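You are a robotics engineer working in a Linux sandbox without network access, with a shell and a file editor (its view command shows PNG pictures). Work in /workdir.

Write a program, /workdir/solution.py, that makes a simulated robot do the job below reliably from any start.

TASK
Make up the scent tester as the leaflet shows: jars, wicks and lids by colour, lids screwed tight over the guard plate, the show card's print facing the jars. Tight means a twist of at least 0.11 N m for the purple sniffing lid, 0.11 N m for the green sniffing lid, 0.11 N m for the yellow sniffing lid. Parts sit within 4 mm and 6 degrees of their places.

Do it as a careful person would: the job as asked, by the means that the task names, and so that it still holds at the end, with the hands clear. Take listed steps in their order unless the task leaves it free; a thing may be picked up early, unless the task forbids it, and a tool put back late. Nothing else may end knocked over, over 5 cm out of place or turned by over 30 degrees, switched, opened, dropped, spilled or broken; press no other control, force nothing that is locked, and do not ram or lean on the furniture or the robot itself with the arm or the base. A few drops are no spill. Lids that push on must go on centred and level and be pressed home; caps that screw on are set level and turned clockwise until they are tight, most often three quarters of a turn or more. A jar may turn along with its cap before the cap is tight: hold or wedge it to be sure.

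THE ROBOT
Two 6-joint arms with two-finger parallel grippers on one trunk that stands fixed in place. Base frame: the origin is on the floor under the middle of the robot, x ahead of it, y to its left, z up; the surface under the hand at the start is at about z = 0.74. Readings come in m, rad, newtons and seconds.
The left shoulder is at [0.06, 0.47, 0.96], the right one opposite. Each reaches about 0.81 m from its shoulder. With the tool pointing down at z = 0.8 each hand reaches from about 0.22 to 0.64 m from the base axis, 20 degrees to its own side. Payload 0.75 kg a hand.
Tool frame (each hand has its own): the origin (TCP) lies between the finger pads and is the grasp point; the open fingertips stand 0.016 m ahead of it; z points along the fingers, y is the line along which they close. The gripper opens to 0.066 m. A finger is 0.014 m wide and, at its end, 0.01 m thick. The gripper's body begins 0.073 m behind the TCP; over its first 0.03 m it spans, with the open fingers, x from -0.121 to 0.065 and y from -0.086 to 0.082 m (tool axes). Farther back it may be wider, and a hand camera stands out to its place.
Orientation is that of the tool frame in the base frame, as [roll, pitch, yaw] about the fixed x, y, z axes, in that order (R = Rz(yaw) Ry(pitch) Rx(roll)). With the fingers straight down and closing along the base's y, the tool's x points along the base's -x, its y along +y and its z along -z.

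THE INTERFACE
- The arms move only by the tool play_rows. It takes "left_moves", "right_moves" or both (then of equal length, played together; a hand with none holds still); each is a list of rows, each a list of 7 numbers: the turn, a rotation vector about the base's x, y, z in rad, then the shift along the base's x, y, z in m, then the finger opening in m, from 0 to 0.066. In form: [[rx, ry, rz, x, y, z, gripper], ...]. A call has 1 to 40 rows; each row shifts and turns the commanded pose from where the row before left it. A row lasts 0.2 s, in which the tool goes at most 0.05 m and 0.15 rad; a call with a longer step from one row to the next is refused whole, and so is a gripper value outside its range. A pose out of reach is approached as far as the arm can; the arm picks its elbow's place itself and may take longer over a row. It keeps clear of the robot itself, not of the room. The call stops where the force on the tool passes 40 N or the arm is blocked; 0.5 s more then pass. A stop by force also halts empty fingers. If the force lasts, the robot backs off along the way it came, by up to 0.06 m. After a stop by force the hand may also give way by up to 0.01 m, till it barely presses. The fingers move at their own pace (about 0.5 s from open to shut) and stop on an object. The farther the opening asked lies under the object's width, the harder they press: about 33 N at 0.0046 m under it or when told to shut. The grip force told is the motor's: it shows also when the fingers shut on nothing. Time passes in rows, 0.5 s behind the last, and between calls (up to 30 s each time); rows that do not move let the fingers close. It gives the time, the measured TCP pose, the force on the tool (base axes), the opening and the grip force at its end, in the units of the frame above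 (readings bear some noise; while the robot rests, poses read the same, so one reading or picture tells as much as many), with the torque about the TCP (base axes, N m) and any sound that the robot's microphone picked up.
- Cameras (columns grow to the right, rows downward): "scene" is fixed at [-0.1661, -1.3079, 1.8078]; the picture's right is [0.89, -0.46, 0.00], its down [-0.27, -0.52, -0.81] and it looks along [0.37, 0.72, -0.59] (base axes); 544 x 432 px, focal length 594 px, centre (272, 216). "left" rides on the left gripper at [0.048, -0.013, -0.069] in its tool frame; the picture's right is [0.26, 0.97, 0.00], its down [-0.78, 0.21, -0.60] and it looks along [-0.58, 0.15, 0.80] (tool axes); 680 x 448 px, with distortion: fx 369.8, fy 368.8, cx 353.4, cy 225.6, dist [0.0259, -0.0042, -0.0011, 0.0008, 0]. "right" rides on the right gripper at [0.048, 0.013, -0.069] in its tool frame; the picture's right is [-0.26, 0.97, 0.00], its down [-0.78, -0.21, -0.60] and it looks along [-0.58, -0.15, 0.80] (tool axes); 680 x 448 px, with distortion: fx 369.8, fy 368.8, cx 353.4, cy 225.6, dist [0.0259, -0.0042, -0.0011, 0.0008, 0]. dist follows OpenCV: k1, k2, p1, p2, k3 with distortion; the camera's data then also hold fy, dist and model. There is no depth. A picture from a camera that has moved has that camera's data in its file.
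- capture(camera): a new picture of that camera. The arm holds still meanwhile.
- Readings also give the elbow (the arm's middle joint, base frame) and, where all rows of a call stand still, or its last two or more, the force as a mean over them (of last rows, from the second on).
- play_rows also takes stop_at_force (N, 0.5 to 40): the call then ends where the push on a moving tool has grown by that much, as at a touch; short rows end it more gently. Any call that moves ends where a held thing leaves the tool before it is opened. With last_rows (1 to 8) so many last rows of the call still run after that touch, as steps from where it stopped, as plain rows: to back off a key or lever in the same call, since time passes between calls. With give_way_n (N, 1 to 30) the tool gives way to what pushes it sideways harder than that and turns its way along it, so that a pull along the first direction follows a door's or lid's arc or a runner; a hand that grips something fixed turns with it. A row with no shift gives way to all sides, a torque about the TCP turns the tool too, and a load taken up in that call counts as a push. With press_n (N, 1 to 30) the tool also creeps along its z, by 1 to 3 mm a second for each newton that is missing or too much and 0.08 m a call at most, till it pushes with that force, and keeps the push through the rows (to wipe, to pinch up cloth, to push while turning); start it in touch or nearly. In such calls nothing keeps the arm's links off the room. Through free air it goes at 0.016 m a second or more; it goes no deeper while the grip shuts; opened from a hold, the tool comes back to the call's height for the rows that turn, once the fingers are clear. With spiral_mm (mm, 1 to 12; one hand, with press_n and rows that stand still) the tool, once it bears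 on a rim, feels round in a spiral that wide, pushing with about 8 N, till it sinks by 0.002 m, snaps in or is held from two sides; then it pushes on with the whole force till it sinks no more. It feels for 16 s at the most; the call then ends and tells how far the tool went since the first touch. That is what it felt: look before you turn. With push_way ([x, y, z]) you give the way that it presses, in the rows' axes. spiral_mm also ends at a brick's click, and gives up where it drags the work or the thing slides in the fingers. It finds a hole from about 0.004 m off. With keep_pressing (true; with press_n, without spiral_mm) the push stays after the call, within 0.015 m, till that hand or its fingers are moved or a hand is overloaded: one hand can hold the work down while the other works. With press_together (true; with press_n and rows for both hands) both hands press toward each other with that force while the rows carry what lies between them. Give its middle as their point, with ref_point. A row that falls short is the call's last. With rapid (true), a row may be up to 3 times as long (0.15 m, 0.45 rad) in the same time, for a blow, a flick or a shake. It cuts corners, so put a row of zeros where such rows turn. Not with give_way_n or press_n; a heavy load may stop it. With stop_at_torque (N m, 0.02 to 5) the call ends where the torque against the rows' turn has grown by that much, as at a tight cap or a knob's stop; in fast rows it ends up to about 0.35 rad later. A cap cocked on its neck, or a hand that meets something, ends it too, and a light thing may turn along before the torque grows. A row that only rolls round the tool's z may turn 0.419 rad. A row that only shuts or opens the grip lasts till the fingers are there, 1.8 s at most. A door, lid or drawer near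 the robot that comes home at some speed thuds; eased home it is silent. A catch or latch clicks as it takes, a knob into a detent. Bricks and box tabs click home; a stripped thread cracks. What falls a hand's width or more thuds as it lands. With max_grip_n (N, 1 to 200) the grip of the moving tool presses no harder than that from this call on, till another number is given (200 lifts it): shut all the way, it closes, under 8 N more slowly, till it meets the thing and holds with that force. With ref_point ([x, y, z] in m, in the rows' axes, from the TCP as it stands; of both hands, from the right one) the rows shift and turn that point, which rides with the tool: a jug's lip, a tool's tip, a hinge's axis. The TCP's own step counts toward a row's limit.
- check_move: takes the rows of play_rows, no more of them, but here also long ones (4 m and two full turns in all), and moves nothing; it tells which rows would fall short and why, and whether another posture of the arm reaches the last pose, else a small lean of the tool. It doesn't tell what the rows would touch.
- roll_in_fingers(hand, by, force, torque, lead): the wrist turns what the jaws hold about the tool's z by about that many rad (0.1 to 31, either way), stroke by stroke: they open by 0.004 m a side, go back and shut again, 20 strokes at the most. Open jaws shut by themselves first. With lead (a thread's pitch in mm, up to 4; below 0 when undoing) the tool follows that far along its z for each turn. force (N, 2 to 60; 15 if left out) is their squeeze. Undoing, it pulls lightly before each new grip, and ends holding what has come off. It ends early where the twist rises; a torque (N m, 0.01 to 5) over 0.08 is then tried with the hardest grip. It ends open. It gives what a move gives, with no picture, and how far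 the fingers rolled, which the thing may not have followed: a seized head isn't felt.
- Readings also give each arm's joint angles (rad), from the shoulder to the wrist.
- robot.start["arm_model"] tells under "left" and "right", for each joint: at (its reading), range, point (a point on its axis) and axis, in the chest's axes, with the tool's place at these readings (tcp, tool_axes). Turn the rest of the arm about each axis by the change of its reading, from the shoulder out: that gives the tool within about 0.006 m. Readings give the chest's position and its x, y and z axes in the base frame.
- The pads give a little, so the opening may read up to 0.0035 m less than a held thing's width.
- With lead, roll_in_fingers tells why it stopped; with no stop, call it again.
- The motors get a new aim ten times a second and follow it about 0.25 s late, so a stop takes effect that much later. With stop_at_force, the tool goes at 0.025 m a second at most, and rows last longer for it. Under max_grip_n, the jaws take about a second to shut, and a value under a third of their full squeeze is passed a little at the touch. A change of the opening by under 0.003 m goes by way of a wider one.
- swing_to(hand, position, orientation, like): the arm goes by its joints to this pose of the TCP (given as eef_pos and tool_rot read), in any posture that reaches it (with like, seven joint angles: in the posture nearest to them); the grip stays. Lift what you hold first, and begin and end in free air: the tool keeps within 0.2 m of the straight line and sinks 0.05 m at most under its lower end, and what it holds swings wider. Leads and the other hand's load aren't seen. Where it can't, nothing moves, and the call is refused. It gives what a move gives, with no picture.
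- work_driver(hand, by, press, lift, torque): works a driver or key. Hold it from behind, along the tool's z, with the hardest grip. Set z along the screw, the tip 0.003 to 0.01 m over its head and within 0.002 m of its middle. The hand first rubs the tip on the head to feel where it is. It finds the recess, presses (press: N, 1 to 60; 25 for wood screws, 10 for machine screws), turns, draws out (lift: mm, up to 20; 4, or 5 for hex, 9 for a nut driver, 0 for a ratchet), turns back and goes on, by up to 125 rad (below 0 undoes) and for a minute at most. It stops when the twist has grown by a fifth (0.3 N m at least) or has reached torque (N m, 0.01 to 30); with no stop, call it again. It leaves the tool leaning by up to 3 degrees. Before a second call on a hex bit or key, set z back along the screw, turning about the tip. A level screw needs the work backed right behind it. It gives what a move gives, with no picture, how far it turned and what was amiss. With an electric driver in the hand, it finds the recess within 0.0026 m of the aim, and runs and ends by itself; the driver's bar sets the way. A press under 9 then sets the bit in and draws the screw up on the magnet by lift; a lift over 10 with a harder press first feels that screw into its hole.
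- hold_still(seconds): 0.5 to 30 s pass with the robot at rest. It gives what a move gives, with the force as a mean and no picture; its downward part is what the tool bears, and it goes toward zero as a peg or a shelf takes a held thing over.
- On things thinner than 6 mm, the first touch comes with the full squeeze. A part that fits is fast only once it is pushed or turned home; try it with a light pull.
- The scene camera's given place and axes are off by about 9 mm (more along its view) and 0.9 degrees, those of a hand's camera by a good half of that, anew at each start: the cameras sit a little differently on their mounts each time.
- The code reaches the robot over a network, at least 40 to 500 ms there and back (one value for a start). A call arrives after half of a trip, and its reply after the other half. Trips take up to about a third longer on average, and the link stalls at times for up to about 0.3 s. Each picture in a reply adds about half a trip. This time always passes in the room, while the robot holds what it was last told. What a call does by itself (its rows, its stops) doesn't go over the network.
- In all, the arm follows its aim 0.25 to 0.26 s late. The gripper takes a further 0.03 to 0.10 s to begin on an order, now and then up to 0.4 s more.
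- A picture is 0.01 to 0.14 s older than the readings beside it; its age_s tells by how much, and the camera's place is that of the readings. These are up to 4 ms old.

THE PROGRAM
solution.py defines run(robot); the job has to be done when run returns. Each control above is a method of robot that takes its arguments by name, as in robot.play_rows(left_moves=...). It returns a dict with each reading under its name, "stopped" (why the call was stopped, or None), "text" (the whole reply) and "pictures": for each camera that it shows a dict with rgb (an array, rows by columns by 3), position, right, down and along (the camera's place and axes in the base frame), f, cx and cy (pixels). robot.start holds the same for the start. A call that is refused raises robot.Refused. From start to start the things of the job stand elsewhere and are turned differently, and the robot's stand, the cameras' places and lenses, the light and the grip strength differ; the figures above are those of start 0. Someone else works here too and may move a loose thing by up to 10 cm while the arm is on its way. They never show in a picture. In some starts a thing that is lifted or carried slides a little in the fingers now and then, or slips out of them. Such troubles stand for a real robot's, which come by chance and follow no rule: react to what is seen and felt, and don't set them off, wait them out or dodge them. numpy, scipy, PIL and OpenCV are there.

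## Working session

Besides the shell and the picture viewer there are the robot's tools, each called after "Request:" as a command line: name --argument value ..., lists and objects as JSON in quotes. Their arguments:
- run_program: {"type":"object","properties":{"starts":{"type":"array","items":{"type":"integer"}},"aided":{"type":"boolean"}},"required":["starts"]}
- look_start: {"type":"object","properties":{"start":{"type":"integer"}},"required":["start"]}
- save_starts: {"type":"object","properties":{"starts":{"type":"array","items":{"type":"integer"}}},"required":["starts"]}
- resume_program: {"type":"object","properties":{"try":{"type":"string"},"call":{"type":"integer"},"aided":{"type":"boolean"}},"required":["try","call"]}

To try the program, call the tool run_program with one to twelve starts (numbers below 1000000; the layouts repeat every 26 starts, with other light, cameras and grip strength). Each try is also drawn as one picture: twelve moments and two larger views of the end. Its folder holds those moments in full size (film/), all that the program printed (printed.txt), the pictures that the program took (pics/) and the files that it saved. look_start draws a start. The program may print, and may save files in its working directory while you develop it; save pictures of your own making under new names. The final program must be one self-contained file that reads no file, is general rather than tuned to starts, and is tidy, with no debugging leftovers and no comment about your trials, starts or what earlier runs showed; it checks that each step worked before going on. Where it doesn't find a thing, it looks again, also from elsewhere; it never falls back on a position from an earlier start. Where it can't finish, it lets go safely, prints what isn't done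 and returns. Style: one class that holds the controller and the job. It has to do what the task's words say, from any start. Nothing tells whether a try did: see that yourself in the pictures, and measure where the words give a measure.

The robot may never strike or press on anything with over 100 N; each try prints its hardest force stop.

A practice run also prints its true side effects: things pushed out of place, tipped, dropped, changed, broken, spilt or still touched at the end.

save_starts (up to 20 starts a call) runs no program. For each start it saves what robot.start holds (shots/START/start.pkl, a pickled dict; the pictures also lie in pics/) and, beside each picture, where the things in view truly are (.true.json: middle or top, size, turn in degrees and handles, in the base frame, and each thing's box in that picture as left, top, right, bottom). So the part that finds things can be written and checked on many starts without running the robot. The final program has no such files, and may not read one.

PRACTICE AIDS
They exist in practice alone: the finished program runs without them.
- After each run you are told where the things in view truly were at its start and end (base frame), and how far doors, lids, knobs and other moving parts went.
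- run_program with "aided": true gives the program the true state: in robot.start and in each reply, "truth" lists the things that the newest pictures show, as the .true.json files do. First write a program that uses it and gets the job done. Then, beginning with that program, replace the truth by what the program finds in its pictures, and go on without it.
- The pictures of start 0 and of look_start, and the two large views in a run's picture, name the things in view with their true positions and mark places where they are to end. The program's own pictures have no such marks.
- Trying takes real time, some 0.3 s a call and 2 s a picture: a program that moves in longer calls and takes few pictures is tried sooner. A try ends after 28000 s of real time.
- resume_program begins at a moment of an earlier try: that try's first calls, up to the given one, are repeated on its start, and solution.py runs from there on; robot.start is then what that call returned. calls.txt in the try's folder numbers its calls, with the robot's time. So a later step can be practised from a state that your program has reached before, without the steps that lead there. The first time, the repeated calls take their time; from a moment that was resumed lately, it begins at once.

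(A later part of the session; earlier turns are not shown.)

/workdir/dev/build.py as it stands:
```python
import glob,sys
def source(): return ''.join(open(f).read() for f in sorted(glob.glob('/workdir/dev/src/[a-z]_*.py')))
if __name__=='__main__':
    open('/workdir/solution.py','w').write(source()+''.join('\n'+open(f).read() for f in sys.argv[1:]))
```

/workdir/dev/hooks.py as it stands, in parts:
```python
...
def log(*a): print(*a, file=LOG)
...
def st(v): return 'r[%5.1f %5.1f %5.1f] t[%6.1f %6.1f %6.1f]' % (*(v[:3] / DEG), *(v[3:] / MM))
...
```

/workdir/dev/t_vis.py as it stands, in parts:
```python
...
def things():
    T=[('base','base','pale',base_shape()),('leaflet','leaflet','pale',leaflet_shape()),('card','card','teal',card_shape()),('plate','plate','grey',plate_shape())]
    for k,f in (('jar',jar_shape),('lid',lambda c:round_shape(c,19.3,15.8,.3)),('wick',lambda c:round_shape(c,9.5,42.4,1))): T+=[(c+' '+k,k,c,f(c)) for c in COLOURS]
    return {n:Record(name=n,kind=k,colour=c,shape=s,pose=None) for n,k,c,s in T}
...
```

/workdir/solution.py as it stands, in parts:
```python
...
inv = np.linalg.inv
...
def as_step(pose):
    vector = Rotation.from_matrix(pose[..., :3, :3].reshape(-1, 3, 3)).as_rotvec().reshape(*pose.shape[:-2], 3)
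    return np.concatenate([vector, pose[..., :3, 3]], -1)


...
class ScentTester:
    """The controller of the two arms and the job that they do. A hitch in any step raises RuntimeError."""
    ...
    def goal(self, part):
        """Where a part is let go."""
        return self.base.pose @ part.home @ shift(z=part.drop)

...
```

Request:
run_program --starts '[1128,1129,500009,500011,500013,500020,500023,500025,500027,500028,500031,500036]'

```text
start 1128: the program ran to its end; ended at 1528 s after 792 calls; force stops 0; side effects: none; picture: runs/051_start1128/film.png
truly, at the start (base frame, m): tester base middle [0.403, -0.053, 0.754], turned 64.0 degrees; purple scent jar middle [0.601, 0.156, 0.77], turned -66.0 degrees; purple scent wick middle [0.64, 0.237, 0.762], turned -32.0 degrees; green scent jar middle [0.389, 0.142, 0.77], turned 106.0 degrees; green scent wick middle [0.444, 0.293, 0.762], turned 72.0 degrees; yellow scent jar middle [0.517, 0.108, 0.77], turned -162.0 degrees; yellow scent wick middle [0.489, 0.271, 0.762], turned 40.0 degrees; guard plate middle [0.604, 0.001, 0.747], turned 79.0 degrees; teal show card middle [0.59, -0.225, 0.801], turned -91.0 degrees; purple sniffing lid middle [0.467, -0.315, 0.748], turned -156.0 degrees; green sniffing lid middle [0.511, -0.23, 0.748], turned 122.0 degrees; yellow sniffing lid middle [0.433, -0.233, 0.748], turned -62.0 degrees; card holder middle [0.591, -0.225, 0.752], turned -91.0 degrees; small left-foot grey bear slipper middle [0.387, 0.461, 0.773], turned -88.0 degrees
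truly, at the end (base frame, m): tester base middle [0.403, -0.053, 0.754], turned 63.0 degrees; purple scent jar middle [0.383, -0.116, 0.782], turned -28.0 degrees; green scent jar middle [0.413, -0.057, 0.782], turned 153.0 degrees; yellow scent jar middle [0.442, 0.002, 0.782], turned -118.0 degrees; guard plate middle [0.412, -0.057, 0.792], turned 64.0 degrees; teal show card middle [0.591, -0.223, 0.801], turned -91.0 degrees; purple sniffing lid middle [0.383, -0.116, 0.809], turned -156.0 degrees; green sniffing lid middle [0.413, -0.057, 0.809], turned -176.0 degrees; yellow sniffing lid middle [0.442, 0.002, 0.809], turned -45.0 degrees; small left-foot grey bear slipper middle [0.387, 0.461, 0.773], turned -88.0 degrees; small right-foot purple rabbit slipper middle [0.387, 0.558, 0.768], turned 85.0 degrees; deep shelf board middle [0.396, -0.638, 0.753], turned -90.0 degrees; purple size ticket middle [0.541, 0.455, 0.767], turned -90.0 degrees; grey size ticket middle [0.577, 0.455, 0.767], turned -90.0 degrees; shallow shelf board middle [0.531, -0.638, 0.753], turned -90.0 degrees; ticket holder middle [0.595, 0.455, 0.75], turned -90.0 degrees
Hitch: the card has moved.
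Hitch: the card won't go into its place.
Hitch: the card won't go into its place.
Hitch: the card won't go into its place.
Hitch: the card won't go into its place.
Hitch: the card won't go into its place.
Hitch: the card won't go into its place.
Hitch: the card won't go into its place.
Hitch: the card won't go into its place.
Hitch: the card won't go into its place.
Not done: card.

start 1129: the program ran to its end; ended at 1083 s after 550 calls; force stops 0; side effects: none; picture: runs/051_start1129/film.png
truly, at the start (base frame, m): tester base middle [0.447, -0.051, 0.754], turned -71.0 degrees; purple scent jar middle [0.591, 0.053, 0.77], turned -100.0 degrees; purple scent wick middle [0.629, 0.174, 0.762], turned 122.0 degrees; green scent jar middle [0.376, 0.132, 0.77], turned -18.0 degrees; green scent wick middle [0.7, 0.133, 0.762], turned -96.0 degrees; yellow scent jar middle [0.495, 0.163, 0.77], turned 152.0 degrees; yellow scent wick middle [0.485, 0.1, 0.762], turned 166.0 degrees; guard plate middle [0.592, -0.087, 0.747], turned -96.0 degrees; teal show card middle [0.571, -0.312, 0.801], turned -98.0 degrees; purple sniffing lid middle [0.436, -0.282, 0.748], turned -139.0 degrees; green sniffing lid middle [0.488, -0.208, 0.748], turned -163.0 degrees; yellow sniffing lid middle [0.352, -0.281, 0.748], turned -44.0 degrees; card holder middle [0.573, -0.313, 0.752], turned -98.0 degrees; small left-foot grey bear slipper middle [0.387, 0.411, 0.773], turned -88.0 degrees; purple size ticket middle [0.541, 0.405, 0.767], turned -90.0 degrees
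truly, at the end (base frame, m): tester base middle [0.447, -0.051, 0.754], turned -71.0 degrees; purple scent jar middle [0.416, 0.008, 0.782], turned -162.0 degrees; green scent jar middle [0.438, -0.054, 0.782], turned 18.0 degrees; yellow scent jar middle [0.46, -0.116, 0.782], turned 108.0 degrees; guard plate middle [0.438, -0.053, 0.792], turned -71.0 degrees; teal show card middle [0.505, -0.031, 0.807], turned -71.0 degrees; purple sniffing lid middle [0.416, 0.008, 0.809], turned -98.0 degrees; green sniffing lid middle [0.438, -0.054, 0.809], turned -137.0 degrees; yellow sniffing lid middle [0.46, -0.116, 0.809], turned -17.0 degrees; small left-foot grey bear slipper middle [0.387, 0.411, 0.773], turned -88.0 degrees; small right-foot purple rabbit slipper middle [0.388, 0.508, 0.768], turned 85.0 degrees; purple size ticket middle [0.541, 0.405, 0.767], turned -90.0 degrees; deep shelf board middle [0.396, -0.688, 0.753], turned -90.0 degrees; grey size ticket middle [0.577, 0.405, 0.767], turned -90.0 degrees; card holder middle [0.57, -0.312, 0.752], turned -98.0 degrees; ticket holder middle [0.595, 0.405, 0.75], turned -90.0 degrees
Hitch: the yellow lid won't go into its place.
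The scent tester is made up.

start 500009: the program ran to its end; ended at 1090 s after 601 calls; force stops 0; side effects: none; picture: runs/051_start500009/film.png
truly, at the start (base frame, m): tester base middle [0.435, -0.055, 0.754], turned 44.0 degrees; purple scent jar middle [0.56, 0.102, 0.77], turned -172.0 degrees; purple scent wick middle [0.627, 0.119, 0.762], turned 113.0 degrees; green scent jar middle [0.457, 0.204, 0.77], turned -38.0 degrees; green scent wick middle [0.685, 0.121, 0.762], turned 148.0 degrees; yellow scent jar middle [0.445, 0.121, 0.77], turned 160.0 degrees; guard plate middle [0.65, -0.077, 0.747], turned -102.0 degrees; teal show card middle [0.637, -0.31, 0.801], turned -90.0 degrees; purple sniffing lid middle [0.352, -0.273, 0.748], turned 137.0 degrees; green sniffing lid middle [0.564, -0.243, 0.748], turned -38.0 degrees; yellow sniffing lid middle [0.47, -0.256, 0.748], turned 170.0 degrees; long carton tray middle [0.387, 0.75, 0.753], turned -90.0 degrees; small right-foot purple rabbit slipper middle [0.388, 0.508, 0.768], turned 85.0 degrees; small left-foot grey bear slipper middle [0.387, 0.411, 0.773], turned -88.0 degrees; card holder middle [0.638, -0.31, 0.752], turned -90.0 degrees
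truly, at the end (base frame, m): tester base middle [0.435, -0.054, 0.754], turned 44.0 degrees; yellow scent jar middle [0.489, -0.016, 0.782], turned 133.0 degrees; guard plate middle [0.441, -0.061, 0.792], turned -136.0 degrees; teal show card middle [0.393, -0.011, 0.807], turned 44.0 degrees; purple sniffing lid middle [0.394, -0.108, 0.809], turned 154.0 degrees; green sniffing lid middle [0.442, -0.061, 0.809], turned -2.0 degrees; yellow sniffing lid middle [0.489, -0.016, 0.809], turned 135.0 degrees; small left-foot grey bear slipper middle [0.387, 0.411, 0.773], turned -88.0 degrees; small right-foot purple rabbit slipper middle [0.388, 0.508, 0.768], turned 85.0 degrees; purple size ticket middle [0.541, 0.405, 0.767], turned -90.0 degrees; deep shelf board middle [0.396, -0.688, 0.753], turned -90.0 degrees; grey size ticket middle [0.577, 0.405, 0.767], turned -90.0 degrees; ticket holder middle [0.595, 0.405, 0.75], turned -90.0 degrees; pink size ticket middle [0.613, 0.405, 0.767], turned -90.0 degrees; long carton tray middle [0.387, 0.75, 0.753], turned -90.0 degrees
The scent tester is made up.

start 500011: the program ran to its end; ended at 1166 s after 658 calls; force stops 0; side effects: none; picture: runs/051_start500011/film.png
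truly, at the start (base frame, m): tester base middle [0.501, -0.092, 0.754], turned 178.0 degrees; purple scent jar middle [0.673, 0.085, 0.77], turned 76.0 degrees; purple scent wick middle [0.576, 0.174, 0.762], turned 62.0 degrees; green scent jar middle [0.452, 0.105, 0.77], turned -156.0 degrees; green scent wick middle [0.673, 0.159, 0.762], turned 64.0 degrees; yellow scent jar middle [0.546, 0.081, 0.77], turned -143.0 degrees; yellow scent wick middle [0.48, 0.167, 0.762], turned 37.0 degrees; guard plate middle [0.679, -0.161, 0.747], turned -102.0 degrees; teal show card middle [0.687, -0.373, 0.801], turned -88.0 degrees; purple sniffing lid middle [0.526, -0.365, 0.748], turned -124.0 degrees; green sniffing lid middle [0.553, -0.254, 0.748], turned -75.0 degrees; yellow sniffing lid middle [0.469, -0.291, 0.748], turned 78.0 degrees; small left-foot grey bear slipper middle [0.487, 0.361, 0.773], turned -88.0 degrees; card holder middle [0.688, -0.373, 0.752], turned -88.0 degrees
truly, at the end (base frame, m): tester base middle [0.501, -0.093, 0.754], turned 178.0 degrees; purple scent jar middle [0.568, -0.084, 0.782], turned -2.0 degrees; green scent jar middle [0.501, -0.082, 0.782], turned 178.0 degrees; yellow scent jar middle [0.435, -0.08, 0.782], turned 177.0 degrees; guard plate middle [0.501, -0.083, 0.792], turned 178.0 degrees; teal show card middle [0.499, -0.153, 0.807], turned 178.0 degrees; purple sniffing lid middle [0.568, -0.084, 0.809], turned -17.0 degrees; green sniffing lid middle [0.501, -0.082, 0.809], turned -49.0 degrees; yellow sniffing lid middle [0.435, -0.08, 0.809], turned 119.0 degrees
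The scent tester is made up.

start 500013: the program ran to its end; ended at 1161 s after 631 calls; force stops 0; side effects: none; picture: runs/051_start500013/film.png
truly, at the start (base frame, m): tester base middle [0.438, -0.029, 0.754], turned 136.0 degrees; purple scent jar middle [0.641, 0.184, 0.77], turned 30.0 degrees; purple scent wick middle [0.651, 0.266, 0.762], turned 134.0 degrees; green scent jar middle [0.396, 0.13, 0.77], turned 175.0 degrees; green scent wick middle [0.51, 0.161, 0.762], turned 42.0 degrees; yellow scent jar middle [0.429, 0.205, 0.77], turned 98.0 degrees; yellow scent wick middle [0.45, 0.265, 0.762], turned 0.0 degrees; guard plate middle [0.598, 0.017, 0.747], turned -92.0 degrees; teal show card middle [0.617, -0.267, 0.801], turned -98.0 degrees; purple sniffing lid middle [0.437, -0.316, 0.748], turned 14.0 degrees; green sniffing lid middle [0.49, -0.218, 0.748], turned 134.0 degrees; yellow sniffing lid middle [0.403, -0.219, 0.748], turned 121.0 degrees; card holder middle [0.619, -0.267, 0.752], turned -98.0 degrees
truly, at the end (base frame, m): tester base middle [0.435, -0.026, 0.754], turned 136.0 degrees; purple scent jar middle [0.49, -0.065, 0.782], turned 46.0 degrees; green scent jar middle [0.442, -0.019, 0.782], turned 135.0 degrees; yellow scent jar middle [0.394, 0.027, 0.782], turned 45.0 degrees; guard plate middle [0.44, -0.019, 0.792], turned -44.0 degrees; teal show card middle [0.396, -0.067, 0.807], turned 136.0 degrees; purple sniffing lid middle [0.49, -0.065, 0.809], turned 76.0 degrees; green sniffing lid middle [0.442, -0.019, 0.809], turned 164.0 degrees; yellow sniffing lid middle [0.394, 0.027, 0.809], turned 177.0 degrees; small left-foot grey bear slipper middle [0.387, 0.461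, 0.773], turned -88.0 degrees; small right-foot purple rabbit slipper middle [0.387, 0.558, 0.768], turned 85.0 degrees; deep shelf board middle [0.396, -0.638, 0.753], turned -90.0 degrees; purple size ticket middle [0.541, 0.455, 0.767], turned -90.0 degrees; grey size ticket middle [0.577, 0.455, 0.767], turned -90.0 degrees; ticket holder middle [0.595, 0.455, 0.75], turned -90.0 degrees; shallow shelf board middle [0.531, -0.638, 0.753], turned -90.0 degrees
Hitch: the yellow jar won't go into its place.
The scent tester is made up.

start 500020: the program ran to its end; ended at 1085 s after 567 calls; force stops 0; side effects: none; picture: runs/051_start500020/film.png
truly, at the start (base frame, m): tester base middle [0.481, -0.157, 0.754], turned 86.0 degrees; purple scent jar middle [0.542, 0.008, 0.77], turned 94.0 degrees; purple scent wick middle [0.405, 0.083, 0.762], turned 64.0 degrees; green scent jar middle [0.407, 0.018, 0.77], turned 136.0 degrees; green scent wick middle [0.637, 0.149, 0.762], turned -100.0 degrees; yellow scent jar middle [0.56, 0.09, 0.77], turned -76.0 degrees; yellow scent wick middle [0.531, 0.183, 0.762], turned 17.0 degrees; guard plate middle [0.63, -0.087, 0.747], turned -82.0 degrees; teal show card middle [0.64, -0.344, 0.801], turned -77.0 degrees; purple sniffing lid middle [0.411, -0.356, 0.748], turned 24.0 degrees; green sniffing lid middle [0.525, -0.342, 0.748], turned 32.0 degrees; yellow sniffing lid middle [0.361, -0.254, 0.748], turned -24.0 degrees; long carton tray middle [0.387, 0.7, 0.753], turned -90.0 degrees; small right-foot purple rabbit slipper middle [0.388, 0.458, 0.768], turned 85.0 degrees; small left-foot grey bear slipper middle [0.387, 0.361, 0.773], turned -88.0 degrees; card holder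 middle [0.641, -0.343, 0.752], turned -77.0 degrees
truly, at the end (base frame, m): tester base middle [0.481, -0.157, 0.754], turned 86.0 degrees; yellow scent jar middle [0.495, -0.092, 0.782], turned -6.0 degrees; guard plate middle [0.491, -0.158, 0.792], turned -95.0 degrees; teal show card middle [0.42, -0.152, 0.807], turned 86.0 degrees; purple sniffing lid middle [0.486, -0.224, 0.809], turned 43.0 degrees; green sniffing lid middle [0.491, -0.158, 0.809], turned 109.0 degrees; yellow sniffing lid middle [0.495, -0.092, 0.809], turned 52.0 degrees; small right-foot purple rabbit slipper middle [0.388, 0.458, 0.768], turned 85.0 degrees; small left-foot grey bear slipper middle [0.387, 0.361, 0.773], turned -88.0 degrees; purple size ticket middle [0.541, 0.355, 0.767], turned -90.0 degrees; long carton tray middle [0.387, 0.7, 0.753], turned -90.0 degrees; grey size ticket middle [0.577, 0.355, 0.767], turned -90.0 degrees; deep shelf board middle [0.396, -0.738, 0.753], turned -90.0 degrees; ticket holder middle [0.595, 0.355, 0.75], turned -90.0 degrees
The scent tester is made up.

start 500023: the program ran to its end; ended at 1343 s after 603 calls; force stops 0; side effects: none; picture: runs/051_start500023/film.png
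truly, at the start (base frame, m): tester base middle [0.454, -0.048, 0.754], turned 3.0 degrees; purple scent jar middle [0.722, 0.148, 0.77], turned 27.0 degrees; purple scent wick middle [0.387, 0.225, 0.762], turned 100.0 degrees; green scent jar middle [0.473, 0.075, 0.77], turned 125.0 degrees; green scent wick middle [0.642, 0.192, 0.762], turned -117.0 degrees; yellow scent jar middle [0.446, 0.164, 0.77], turned -8.0 degrees; yellow scent wick middle [0.532, 0.177, 0.762], turned 78.0 degrees; guard plate middle [0.617, -0.012, 0.747], turned -87.0 degrees; teal show card middle [0.618, -0.23, 0.801], turned -88.0 degrees; purple sniffing lid middle [0.387, -0.294, 0.748], turned -1.0 degrees; green sniffing lid middle [0.511, -0.241, 0.748], turned 50.0 degrees; yellow sniffing lid middle [0.355, -0.224, 0.748], turned 14.0 degrees; card holder middle [0.619, -0.23, 0.752], turned -88.0 degrees
truly, at the end (base frame, m): tester base middle [0.454, -0.049, 0.754], turned 2.0 degrees; purple scent jar middle [0.388, -0.062, 0.782], turned 2.0 degrees; guard plate middle [0.453, -0.058, 0.792], turned 2.0 degrees; teal show card middle [0.451, 0.011, 0.807], turned 2.0 degrees; purple sniffing lid middle [0.388, -0.062, 0.809], turned 47.0 degrees; green sniffing lid middle [0.454, -0.059, 0.809], turned 46.0 degrees; yellow sniffing lid middle [0.52, -0.056, 0.809], turned 108.0 degrees; deep shelf board middle [0.396, -0.638, 0.753], turned -90.0 degrees; shallow shelf board middle [0.531, -0.638, 0.753], turned -90.0 degrees
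The scent tester is made up.

start 500025: the program ran to its end; ended at 1112 s after 561 calls; force stops 0; side effects: none; picture: runs/051_start500025/film.png
truly, at the start (base frame, m): tester base middle [0.403, -0.055, 0.754], turned 85.0 degrees; purple scent jar middle [0.527, -0.086, 0.77], turned 107.0 degrees; purple scent wick middle [0.482, 0.132, 0.762], turned 71.0 degrees; green scent jar middle [0.35, 0.166, 0.77], turned -114.0 degrees; green scent wick middle [0.694, 0.2, 0.762], turned 42.0 degrees; yellow scent jar middle [0.544, 0.135, 0.77], turned -115.0 degrees; yellow scent wick middle [0.423, 0.127, 0.762], turned -140.0 degrees; guard plate middle [0.608, -0.054, 0.747], turned -92.0 degrees; teal show card middle [0.599, -0.295, 0.801], turned -90.0 degrees; purple sniffing lid middle [0.509, -0.336, 0.748], turned -150.0 degrees; green sniffing lid middle [0.527, -0.237, 0.748], turned -1.0 degrees; yellow sniffing lid middle [0.428, -0.261, 0.748], turned -17.0 degrees; small left-foot grey bear slipper middle [0.387, 0.411, 0.773], turned -88.0 degrees; card holder middle [0.6, -0.295, 0.752], turned -90.0 degrees; grey size ticket middle [0.577, 0.405, 0.767], turned -90.0 degrees
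truly, at the end (base frame, m): tester base middle [0.403, -0.055, 0.754], turned 85.0 degrees; guard plate middle [0.412, -0.056, 0.792], turned 85.0 degrees; teal show card middle [0.342, -0.049, 0.807], turned 85.0 degrees; green sniffing lid middle [0.413, -0.056, 0.809], turned 68.0 degrees; yellow sniffing lid middle [0.419, 0.01, 0.809], turned 14.0 degrees; small left-foot grey bear slipper middle [0.387, 0.411, 0.773], turned -88.0 degrees; small right-foot purple rabbit slipper middle [0.388, 0.508, 0.768], turned 85.0 degrees; purple size ticket middle [0.541, 0.405, 0.767], turned -90.0 degrees; deep shelf board middle [0.396, -0.688, 0.753], turned -90.0 degrees; grey size ticket middle [0.577, 0.405, 0.767], turned -90.0 degrees; ticket holder middle [0.595, 0.405, 0.75], turned -90.0 degrees; pink size ticket middle [0.613, 0.405, 0.767], turned -90.0 degrees
The scent tester is made up.

start 500027: the program ran to its end; ended at 1312 s after 593 calls; force stops 0; side effects: none; picture: runs/051_start500027/film.png
truly, at the start (base frame, m): tester base middle [0.479, 0.005, 0.754], turned -94.0 degrees; purple scent jar middle [0.592, 0.163, 0.77], turned -160.0 degrees; purple scent wick middle [0.508, 0.185, 0.762], turned 90.0 degrees; green scent jar middle [0.352, 0.063, 0.77], turned 149.0 degrees; green scent wick middle [0.651, 0.185, 0.762], turned 18.0 degrees; yellow scent jar middle [0.45, 0.184, 0.77], turned -121.0 degrees; yellow scent wick middle [0.45, 0.262, 0.762], turned 37.0 degrees; guard plate middle [0.614, -0.041, 0.747], turned -86.0 degrees; teal show card middle [0.591, -0.279, 0.801], turned -91.0 degrees; purple sniffing lid middle [0.456, -0.304, 0.748], turned 177.0 degrees; green sniffing lid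 middle [0.53, -0.141, 0.748], turned 94.0 degrees; yellow sniffing lid middle [0.444, -0.149, 0.748], turned -148.0 degrees; card holder middle [0.592, -0.279, 0.752], turned -91.0 degrees
truly, at the end (base frame, m): tester base middle [0.479, 0.005, 0.754], turned -94.0 degrees; purple scent jar middle [0.474, 0.071, 0.782], turned -94.0 degrees; green scent jar middle [0.469, 0.005, 0.782], turned 85.0 degrees; yellow scent jar middle [0.465, -0.06, 0.782], turned 84.0 degrees; guard plate middle [0.469, 0.007, 0.792], turned -94.0 degrees; teal show card middle [0.539, 0.001, 0.807], turned -94.0 degrees; purple sniffing lid middle [0.474, 0.071, 0.809], turned -57.0 degrees; green sniffing lid middle [0.469, 0.005, 0.809], turned 127.0 degrees; yellow sniffing lid middle [0.465, -0.06, 0.809], turned -133.0 degrees; deep shelf board middle [0.396, -0.638, 0.753], turned -90.0 degrees; shallow shelf board middle [0.531, -0.638, 0.753], turned -90.0 degrees
Hitch: the plate isn't where it was.
The scent tester is made up.

start 500028: the program ran to its end; ended at 1075 s after 523 calls; force stops 0; side effects: none; picture: runs/051_start500028/film.png
truly, at the start (base frame, m): tester base middle [0.449, -0.147, 0.754], turned -5.0 degrees; purple scent jar middle [0.625, 0.083, 0.77], turned -9.0 degrees; purple scent wick middle [0.482, 0.172, 0.762], turned 57.0 degrees; green scent jar middle [0.391, 0.036, 0.77], turned 98.0 degrees; green scent wick middle [0.653, 0.138, 0.762], turned -49.0 degrees; yellow scent jar middle [0.469, -0.009, 0.77], turned -27.0 degrees; yellow scent wick middle [0.404, 0.11, 0.762], turned 60.0 degrees; guard plate middle [0.627, -0.069, 0.747], turned -82.0 degrees; teal show card middle [0.53,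 -0.394, 0.801], turned -111.0 degrees; purple sniffing lid middle [0.364, -0.439, 0.748], turned -15.0 degrees; green sniffing lid middle [0.429, -0.278, 0.748], turned -166.0 degrees; yellow sniffing lid middle [0.356, -0.293, 0.748], turned 85.0 degrees; card holder middle [0.531, -0.394, 0.752], turned -111.0 degrees; small left-foot grey bear slipper middle [0.387, 0.361, 0.773], turned -88.0 degrees
truly, at the end (base frame, m): tester base middle [0.449, -0.147, 0.754], turned -5.0 degrees; purple scent jar middle [0.382, -0.152, 0.782], turned -96.0 degrees; guard plate middle [0.448, -0.157, 0.792], turned 175.0 degrees; teal show card middle [0.454, -0.092, 0.807], turned -5.0 degrees; purple sniffing lid middle [0.382, -0.152, 0.809], turned 1.0 degrees; green sniffing lid middle [0.448, -0.157, 0.809], turned -143.0 degrees; yellow sniffing lid middle [0.514, -0.163, 0.809], turned 105.0 degrees; card holder middle [0.529, -0.394, 0.752], turned -111.0 degrees; grey size ticket middle [0.577, 0.355, 0.767], turned -90.0 degrees; deep shelf board middle [0.396, -0.738, 0.753], turned -90.0 degrees; ticket holder middle [0.595, 0.355, 0.75], turned -90.0 degrees; pink size ticket middle [0.613, 0.355, 0.767], turned -90.0 degrees
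The scent tester is made up.

start 500031: the program ran to its end; ended at 1291 s after 587 calls; force stops 0; side effects: none; picture: runs/051_start500031/film.png
truly, at the start (base frame, m): tester base middle [0.444, -0.094, 0.754], turned -43.0 degrees; purple scent jar middle [0.655, 0.038, 0.77], turned 160.0 degrees; purple scent wick middle [0.514, 0.126, 0.762], turned 74.0 degrees; green scent jar middle [0.432, 0.089, 0.77], turned -169.0 degrees; green scent wick middle [0.559, 0.191, 0.762], turned 178.0 degrees; yellow scent jar middle [0.589, 0.071, 0.77], turned -98.0 degrees; yellow scent wick middle [0.331, 0.159, 0.762], turned -91.0 degrees; guard plate middle [0.612, -0.127, 0.747], turned -97.0 degrees; teal show card middle [0.626, -0.344, 0.801], turned -75.0 degrees; purple sniffing lid middle [0.415, -0.297, 0.748], turned -76.0 degrees; green sniffing lid middle [0.512, -0.286, 0.748], turned -94.0 degrees; yellow sniffing lid middle [0.352, -0.28, 0.748], turned 108.0 degrees; small left-foot grey bear slipper middle [0.387, 0.361, 0.773], turned -88.0 degrees; purple size ticket middle [0.541, 0.355, 0.767], turned -90.0 degrees; grey size ticket middle [0.577, 0.355, 0.767], turned -90.0 degrees; small right-foot purple rabbit slipper middle [0.388, 0.458, 0.768], turned 85.0 degrees
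truly, at the end (base frame, m): tester base middle [0.444, -0.094, 0.754], turned -44.0 degrees; green scent jar middle [0.437, -0.102, 0.782], turned 135.0 degrees; yellow scent jar middle [0.485, -0.147, 0.782], turned -135.0 degrees; guard plate middle [0.437, -0.1, 0.792], turned 137.0 degrees; teal show card middle [0.484, -0.053, 0.807], turned -44.0 degrees; purple sniffing lid middle [0.389, -0.056, 0.809], turned -51.0 degrees; green sniffing lid middle [0.437, -0.102, 0.809], turned -78.0 degrees; yellow sniffing lid middle [0.485, -0.147, 0.809], turned 116.0 degrees; small left-foot grey bear slipper middle [0.387, 0.361, 0.773], turned -88.0 degrees; long carton tray middle [0.387, 0.7, 0.753], turned -90.0 degrees; ticket holder middle [0.595, 0.355, 0.75], turned -90.0 degrees; pink size ticket middle [0.613, 0.355, 0.767], turned -90.0 degrees; deep shelf board middle [0.396, -0.738, 0.753], turned -90.0 degrees
Hitch: the yellow lid isn't where it was.
The scent tester is made up.

start 500036: the program ran to its end; ended at 1022 s after 547 calls; force stops 0; side effects: none; picture: runs/051_start500036/film.png
truly, at the start (base frame, m): tester base middle [0.448, -0.035, 0.754], turned 85.0 degrees; purple scent jar middle [0.659, 0.216, 0.77], turned 54.0 degrees; purple scent wick middle [0.591, 0.175, 0.762], turned -137.0 degrees; green scent jar middle [0.373, 0.125, 0.77], turned 0.0 degrees; green scent wick middle [0.501, 0.242, 0.762], turned 113.0 degrees; yellow scent jar middle [0.666, 0.12, 0.77], turned -14.0 degrees; yellow scent wick middle [0.337, 0.189, 0.762], turned -122.0 degrees; guard plate middle [0.59, -0.008, 0.747], turned -86.0 degrees; teal show card middle [0.659, -0.226, 0.801], turned -89.0 degrees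; purple sniffing lid middle [0.368, -0.308, 0.748], turned 87.0 degrees; green sniffing lid middle [0.366, -0.196, 0.748], turned 127.0 degrees; yellow sniffing lid middle [0.525, -0.238, 0.748], turned -63.0 degrees; card holder middle [0.66, -0.226, 0.752], turned -89.0 degrees
truly, at the end (base frame, m): tester base middle [0.448, -0.035, 0.754], turned 85.0 degrees; yellow scent jar middle [0.463, 0.03, 0.782], turned -96.0 degrees; guard plate middle [0.457, -0.037, 0.792], turned -95.0 degrees; teal show card middle [0.392, -0.03, 0.807], turned 85.0 degrees; purple sniffing lid middle [0.452, -0.102, 0.809], turned 131.0 degrees; green sniffing lid middle [0.457, -0.036, 0.809], turned 138.0 degrees; yellow sniffing lid middle [0.463, 0.03, 0.809], turned 26.0 degrees; deep shelf board middle [0.396, -0.638, 0.753], turned -90.0 degrees; grey size ticket middle [0.577, 0.455, 0.767], turned -90.0 degrees; ticket holder middle [0.595, 0.455, 0.75], turned -90.0 degrees; shallow shelf board middle [0.531, -0.638, 0.753], turned -90.0 degrees
The scent tester is made up.
```

```bash
cd /workdir/runs/051_start1128; ls pics | sort -n | tail -112 | tr '\n' ' ' | sed 's/.png//g; s/_left/L/g; s/_right/R/g'; echo; cd /workdir/dev; cat > pm2.py <<'EOF'
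import sys,glob,cv2,numpy as np
run=sys.argv[1]; cols=int(sys.argv[2]); ids=[int(a) for a in sys.argv[3:]]
F={int(f.split('/')[-1].split('_')[0]):f for f in glob.glob('/workdir/runs/%s/pics/*.png'%run)}
w=1360//cols; ims=[]
for i in ids:
    f=F[i]; im=cv2.resize(cv2.imread(f),(w,w*448//680),interpolation=cv2.INTER_AREA); im=(255*(im/255)**.8).astype(np.uint8)
    cv2.putText(im,f.split('/')[-1][:-4],(4,16),0,.55,(0,255,255),2); ims.append(im)
ims+=[0*ims[0]]*(-len(ims)%cols)
cv2.imwrite('/tmp/o.png',np.vstack([np.hstack(ims[i:i+cols]) for i in range(0,len(ims),cols)]))
EOF
```

```text
548R.json 548R 564R.json 564R 580R.json 580R 594R.json 594R 606R.json 606R 618R.json 618R 621R.json 621R 627R.json 627R 630R.json 630R 634R.json 634R 637R.json 637R 638L.json 638L 641R.json 641R 642L.json 642L 643R.json 643R 648R.json 648R 653R.json 653R 669R.json 669R 670L.json 670L 674R.json 674R 677R.json 677R 688R.json 688R 689L.json 689L 690R.json 690R 696R.json 696R 708R.json 708R 709L.json 709L 711R.json 711R 714R.json 714R 730R.json 730R 731L.json 731L 733R.json 733R 739R.json 739R 744R.json 744R 758R.json 758R 759L.json 759L 760R.json 760R 763R.json 763R 774R.json 774R 775L.json 775L 777R.json 777R 780R.json 780R 791R.json 791R 792L.json 792L 796R.json 796R 800R.json 800R 804R.json 804R 810R.json 810R 822R.json 822R 823L.json 823L 825R.json 825R 826L.json 826L 828R.json 828R 830R.json 830R 841R.json 841R 850R.json 850R 
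```

```bash
cd /workdir/dev; python3 pm2.py 051_start1128 3 634 637 638 642 648 653 669 670 689; sed -n '/^def card_shape/,/^def /p' src/b_shapes.py | head -30; sed -n 296,311p src/b_shapes.py
```

```text
def card_shape():
    """The print faces -y; the back is blank and the rim is white."""
    ahead = np.array([0, -1.0, 0])
    front = np.array([(-80, -1.5, 110), (-80, -1.5, 0), (80, -1.5, 0), (80, -1.5, 110), (-80, -1.5, 110)]) * MM
    back = front - 3 * MM * ahead
    edges = edge(*front[3:], -ahead, UP, ahead, "bright") + edge(*back[3:], ahead, UP, -UP, "bright")
    for corners, normal, colour in ((front, ahead, "teal"), (back[:4], -ahead, "blank")):
        for start, end in zip(corners, corners[1:]):
            edges += edge(start, end, np.cross(ahead, end - start), normal, -normal, colour)
    fill = [probes("teal", 1.0, (-75, -40, 0, 40, 75), [0], (25, 50, 105)),
            probes("teal", -0.3, (-87, 87), [0], (30, 65, 100)), probes("teal", -0.3, (-60, 0, 60), [0], (10, 117))]
    return shape([block(80, 1.5, 0, 110)], edges, fill, face=ahead)


def leaflet_shape():
               for colour, x in POCKET_X.items()]

    holds = [dict(z=9.5, width=49, opening=64, xs=range(-45, 46, 15)),
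             dict(z=9, width=8.5, opening=19, xs=(-66, 0, 66), y=20.2, azimuths=(0, 180), skews=range(-30, 1, 5),
                  cost=1.0, easy_skew=25)]
    things.append(make_thing("plate", "grey", plate_shape(), holds, (0, POCKET_Y, 45), RIM - 9.6))

    holds = [dict(z=9.5, width=39, opening=54)]
    things += [make_thing(colour + " lid", colour, round_shape(colour, 19.3, 15.8, 0.3), holds,
                          (x, POCKET_Y, THREAD_END), RIM + 1, THREAD_START) for colour, x in POCKET_X.items()]

    holds = [dict(z=91, width=3, opening=24, xs=range(-66, 67, 11), azimuths=(0, 180), skews=range(-12, 13, 3),
                  easy_x=28)]
    things.append(make_thing("card", "teal", card_shape(), holds, (0, SLOT_Y, SLOT_FLOOR), BASE_TOP,
                             rests=[shift(z=CARD_IN_HOLDER * MM)]))
    return {thing.name: thing for thing in things}
```

View /tmp/o.png

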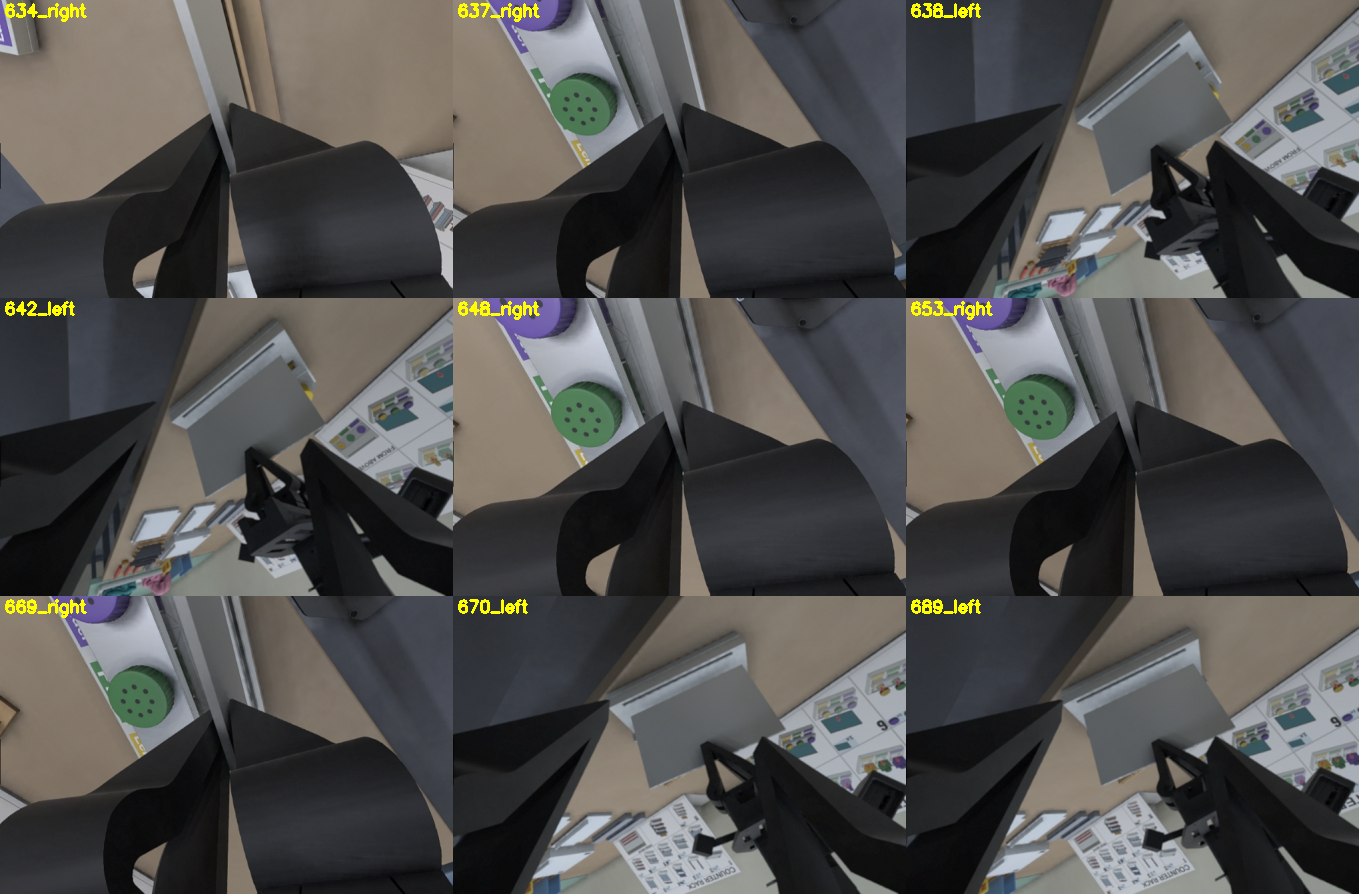

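```bash
cd /workdir/dev; cp /workdir/solution.py final_049.py; cat > x5.py <<'EOF'
_low0 = ScentTester.lower
def _low(s, hand, home):
    def tr(tag):
        if s.arms[hand].held.kind != 'card': return
        t = s.robot.capture(camera='scene')['truth']; t = t['things'] if isinstance(t, dict) else t
        s.robot.pics -= 1
        b, c = [[x for x in t if k in x['name']] for k in ('tester base', 'show card')]
        log('TRUTH', tag, b and {k: b[0][k] for k in ('centre', 'yaw')}, c and {k: c[0][k] for k in c[0] if k in ('centre', 'yaw', 'tilt', 'quat', 'axes')}, 'EST', st(as_step(inv(s.goal(s.things['card'])) @ s.things['card'].pose)))
    tr('before'); r = _low0(s, hand, home); tr('after'); return r
ScentTester.lower = _low
EOF
python3 build.py hooks.py x5.py
```

```text
(no output)
```

Request:
run_program --starts '[1128]' --aided true

```text
start 1128: the program ran to its end; ended at 1162 s after 624 calls; force stops 0; side effects: none; picture: runs/052_start1128/film.png
truly, at the start (base frame, m): tester base middle [0.403, -0.053, 0.754], turned 64.0 degrees; purple scent jar middle [0.601, 0.156, 0.77], turned -66.0 degrees; purple scent wick middle [0.64, 0.237, 0.762], turned -32.0 degrees; green scent jar middle [0.389, 0.142, 0.77], turned 106.0 degrees; green scent wick middle [0.444, 0.293, 0.762], turned 72.0 degrees; yellow scent jar middle [0.517, 0.108, 0.77], turned -162.0 degrees; yellow scent wick middle [0.489, 0.271, 0.762], turned 40.0 degrees; guard plate middle [0.604, 0.001, 0.747], turned 79.0 degrees; teal show card middle [0.59, -0.225, 0.801], turned -91.0 degrees; purple sniffing lid middle [0.467, -0.315, 0.748], turned -156.0 degrees; green sniffing lid middle [0.511, -0.23, 0.748], turned 122.0 degrees; yellow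 sniffing lid middle [0.433, -0.233, 0.748], turned -62.0 degrees; card holder middle [0.591, -0.225, 0.752], turned -91.0 degrees; small left-foot grey bear slipper middle [0.387, 0.461, 0.773], turned -88.0 degrees
truly, at the end (base frame, m): tester base middle [0.403, -0.053, 0.754], turned 63.0 degrees; purple scent jar middle [0.382, -0.116, 0.782], turned -28.0 degrees; yellow scent jar middle [0.442, 0.002, 0.782], turned -118.0 degrees; guard plate middle [0.412, -0.057, 0.792], turned 63.0 degrees; teal show card middle [0.352, -0.026, 0.807], turned 63.0 degrees; purple sniffing lid middle [0.382, -0.116, 0.809], turned -150.0 degrees; green sniffing lid middle [0.412, -0.057, 0.809], turned -178.0 degrees; yellow sniffing lid middle [0.442, 0.002, 0.809], turned -46.0 degrees; small left-foot grey bear slipper middle [0.387, 0.461, 0.773], turned -88.0 degrees; small right-foot purple rabbit slipper middle [0.387, 0.558, 0.768], turned 85.0 degrees; deep shelf board middle [0.396, -0.638, 0.753], turned -90.0 degrees; purple size ticket middle [0.541, 0.455, 0.767], turned -90.0 degrees; grey size ticket middle [0.577, 0.455, 0.767], turned -90.0 degrees; ticket holder middle [0.595, 0.455, 0.75], turned -90.0 degrees; shallow shelf board middle [0.531, -0.638, 0.753], turned -90.0 degrees; pink size ticket middle [0.613, 0.455, 0.767], turned -90.0 degrees
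Hitch: the yellow jar isn't where it was.
The scent tester is made up.
624 calls 129 pics cpu 88
```

```bash
cd /workdir/dev; cp final_049.py /workdir/solution.py; sed -n '/plan ======== card/,$p' /workdir/runs/052_start1128/log.txt | grep -E 'TRUTH|sink|!!|plan =|measure_held' | sed 's/  */ /g' | cut -c1-250 | head -30
```

```text
 583 p115 1094.5 plan ======== card right cost 0.9 direct tilt 0 w 3 sq True
 593 p118 1116.0 measure_held card share 1.00 met 43 n1 r[ -0.1 -0.6 -0.2] t[ -0.0 -0.4 0.9]
 593 p118 1116.0 plan ======== card right cost 0.2 direct held
 597 p120 1128.5 measure_held card share 1.00 met 225 n2 r[ 0.0 0.4 0.0] t[ 0.4 0.0 -1.7]
TRUTH before {'centre': [0.403, -0.053, 0.754], 'yaw': 63.0} {'centre': [0.351, -0.027, 0.831], 'yaw': 63.0, 'tilt': 0} EST r[ -0.2 -0.1 0.1] t[ -0.4 -0.4 24.0]
 608 p122 1141.6 sink card to -3 True n=0 (0.3 0.3 -3.3)
 610 p124 1141.6 measure_held card share 0.95 met 139 n2 r[ -0.0 -0.1 -0.0] t[ 0.4 -0.0 -0.2]
 611 p124 1143.6 sink card to -8 True n=0 (-0.4 -0.3 -8.8)
 613 p126 1143.6 measure_held card share 0.92 met 132 n2 r[ 0.0 0.0 0.0] t[ -0.0 -0.0 -0.3]
 614 p126 1146.1 sink card to -18 True n=0 (0.4 0.6 -15.2)
 616 p128 1146.1 measure_held card share 0.94 met 129 n2 r[ 0.0 0.1 0.0] t[ -0.1 -0.0 -0.1]
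TRUTH after {'centre': [0.403, -0.053, 0.754], 'yaw': 63.0} {'centre': [0.352, -0.026, 0.807], 'yaw': 63.0, 'tilt': 0} EST r[ -0.0 -0.0 0.1] t[ 0.7 -0.1 0.9]
```

```bash
cd /workdir/dev; sed -n '/    def look/,/    def visible_edges/p' src/e_seeing.py | head -48; cat /workdir/runs/051_start1128/pics/648_right.json | tr -d ' \n' | cut -c1-500; echo; ls /workdir/runs/052_start1128/ck_* | tail -3; awk '$1>=570 && $1<=640 {printf "%s:%s:%s ", $1,$2,substr($4,1,1)}' /workdir/runs/051_start1128/calls.txt
```

```text
    def look(self, hand):
        """A picture by a hand's camera, with its colours sorted and the robot masked out."""
        picture = self.robot.capture(camera=hand)["pictures"][hand]
        view = Record(hand=hand, raw=picture["rgb"], joints=self.arms[hand].joints, distortion=picture["dist"],
                      focal=np.array([picture["f"], picture["fy"]]),
                      centre=np.array([picture["cx"], picture["cy"]]) - 0.5)
        self.develop(view)
        return view

    def develop(self, view):
        """Adds to a view its camera's pose, its balanced colours and the mask of what the hands leave open."""
        arm = self.arms[view.hand]
        tool = self.tool(view.hand, view.joints)
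        view.camera = tool @ arm.mount
        view.rgb = view.raw * (170 / arm.white).astype(np.float32)
        view.maps = colour_maps(view.rgb)
        solids = [(tool, corners) for corners in finger_corners(arm.opening)]
        other = OTHER[view.hand]
        solids += [(self.tool(other), corners) for corners in finger_corners(self.arms[other].opening) + body_corners()]
        hidden = silhouette(view, solids, 6)
        if not self.calibrated:
            dark = cv2.morphologyEx((view.raw.max(2) < 42).astype(np.uint8), cv2.MORPH_OPEN, np.ones((9, 9)))
            hidden |= cv2.dilate(dark, np.ones((11, 11))) > 0
        view.open = np.pad(~hidden[4:-4, 4:-4], 4).astype(np.float32)

    def others(self, ignored):
        return [thing for thing in self.things.values() if thing.pose is not None and thing is not ignored]

    def bystanders(self, thing):
        return [other for other in self.others(thing) if other.colour]

    def holder_of(self, thing):
        return next((hand for hand, arm in self.arms.items() if arm.held is thing), None)

    def loose_parts(self):
        return [part for part in self.parts if part.pose is not None and part.seat is None and not self.holder_of(part)]

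    def visible_edges(self, thing, pose, view):
{"position":[0.317,-0.0508,0.9491],"right":[-0.7139,0.6973,-0.0642],"down":[0.5772,0.6379,0.5099],"along":[0.3965,0.327,-0.8578],"f":369.8,"cx":353.4,"cy":225.6,"fy":368.8,"dist":[0.0259,-0.0042,-0.0011,0.0008,0],"model":"radial","age_s":0.029}

/workdir/runs/052_start1128/ck_0583.pkl
/workdir/runs/052_start1128/ck_0593.pkl
/workdir/runs/052_start1128/ck_0622.pkl
570:1086.5:p 571:1087.5:p 572:1089.8:p 573:1090.8:p 574:1092.9:p 575:1093.1:c 576:1095.1:p 577:1095.2:c 578:1096.9:p 579:1098.1:p 580:1100.8:p 581:1101.0:c 582:1109.4:p 583:1113.7:p 584:1113.9:c 585:1114.3:c 586:1116.1:p 587:1117.4:p 588:1117.5:c 589:1117.9:c 590:1118.7:c 591:1120.3:p 592:1121.6:p 593:1122.9:p 594:1124.1:p 595:1124.3:c 596:1125.9:p 597:1127.2:p 598:1128.5:p 599:1129.7:p 600:1129.9:c 601:1131.6:p 602:1132.8:p 603:1134.1:p 604:1135.4:p 605:1136.7:p 606:1138.3:p 607:1143.2:p 608:1148.1:p 609:1153.0:p 610:1154.2:p 611:1155.9:p 612:1160.9:p 613:1162.4:p 614:1167.8:p 615:1167.9:c 616:1168.2:c 617:1170.0:p 618:1171.3:p 619:1172.5:p 620:1172.7:c 621:1174.3:p 622:1175.6:p 623:1175.8:c 624:1177.5:p 625:1179.1:p 626:1184.0:p 627:1188.8:p 628:1193.7:p 629:1195.0:p 630:1196.6:p 631:1201.8:p 632:1203.2:p 633:1208.6:p 634:1208.8:c 635:1209.2:c 636:1209.8:c 637:1211.5:p 638:1212.8:p 639:1214.0:p 640:1215.3:p 
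```

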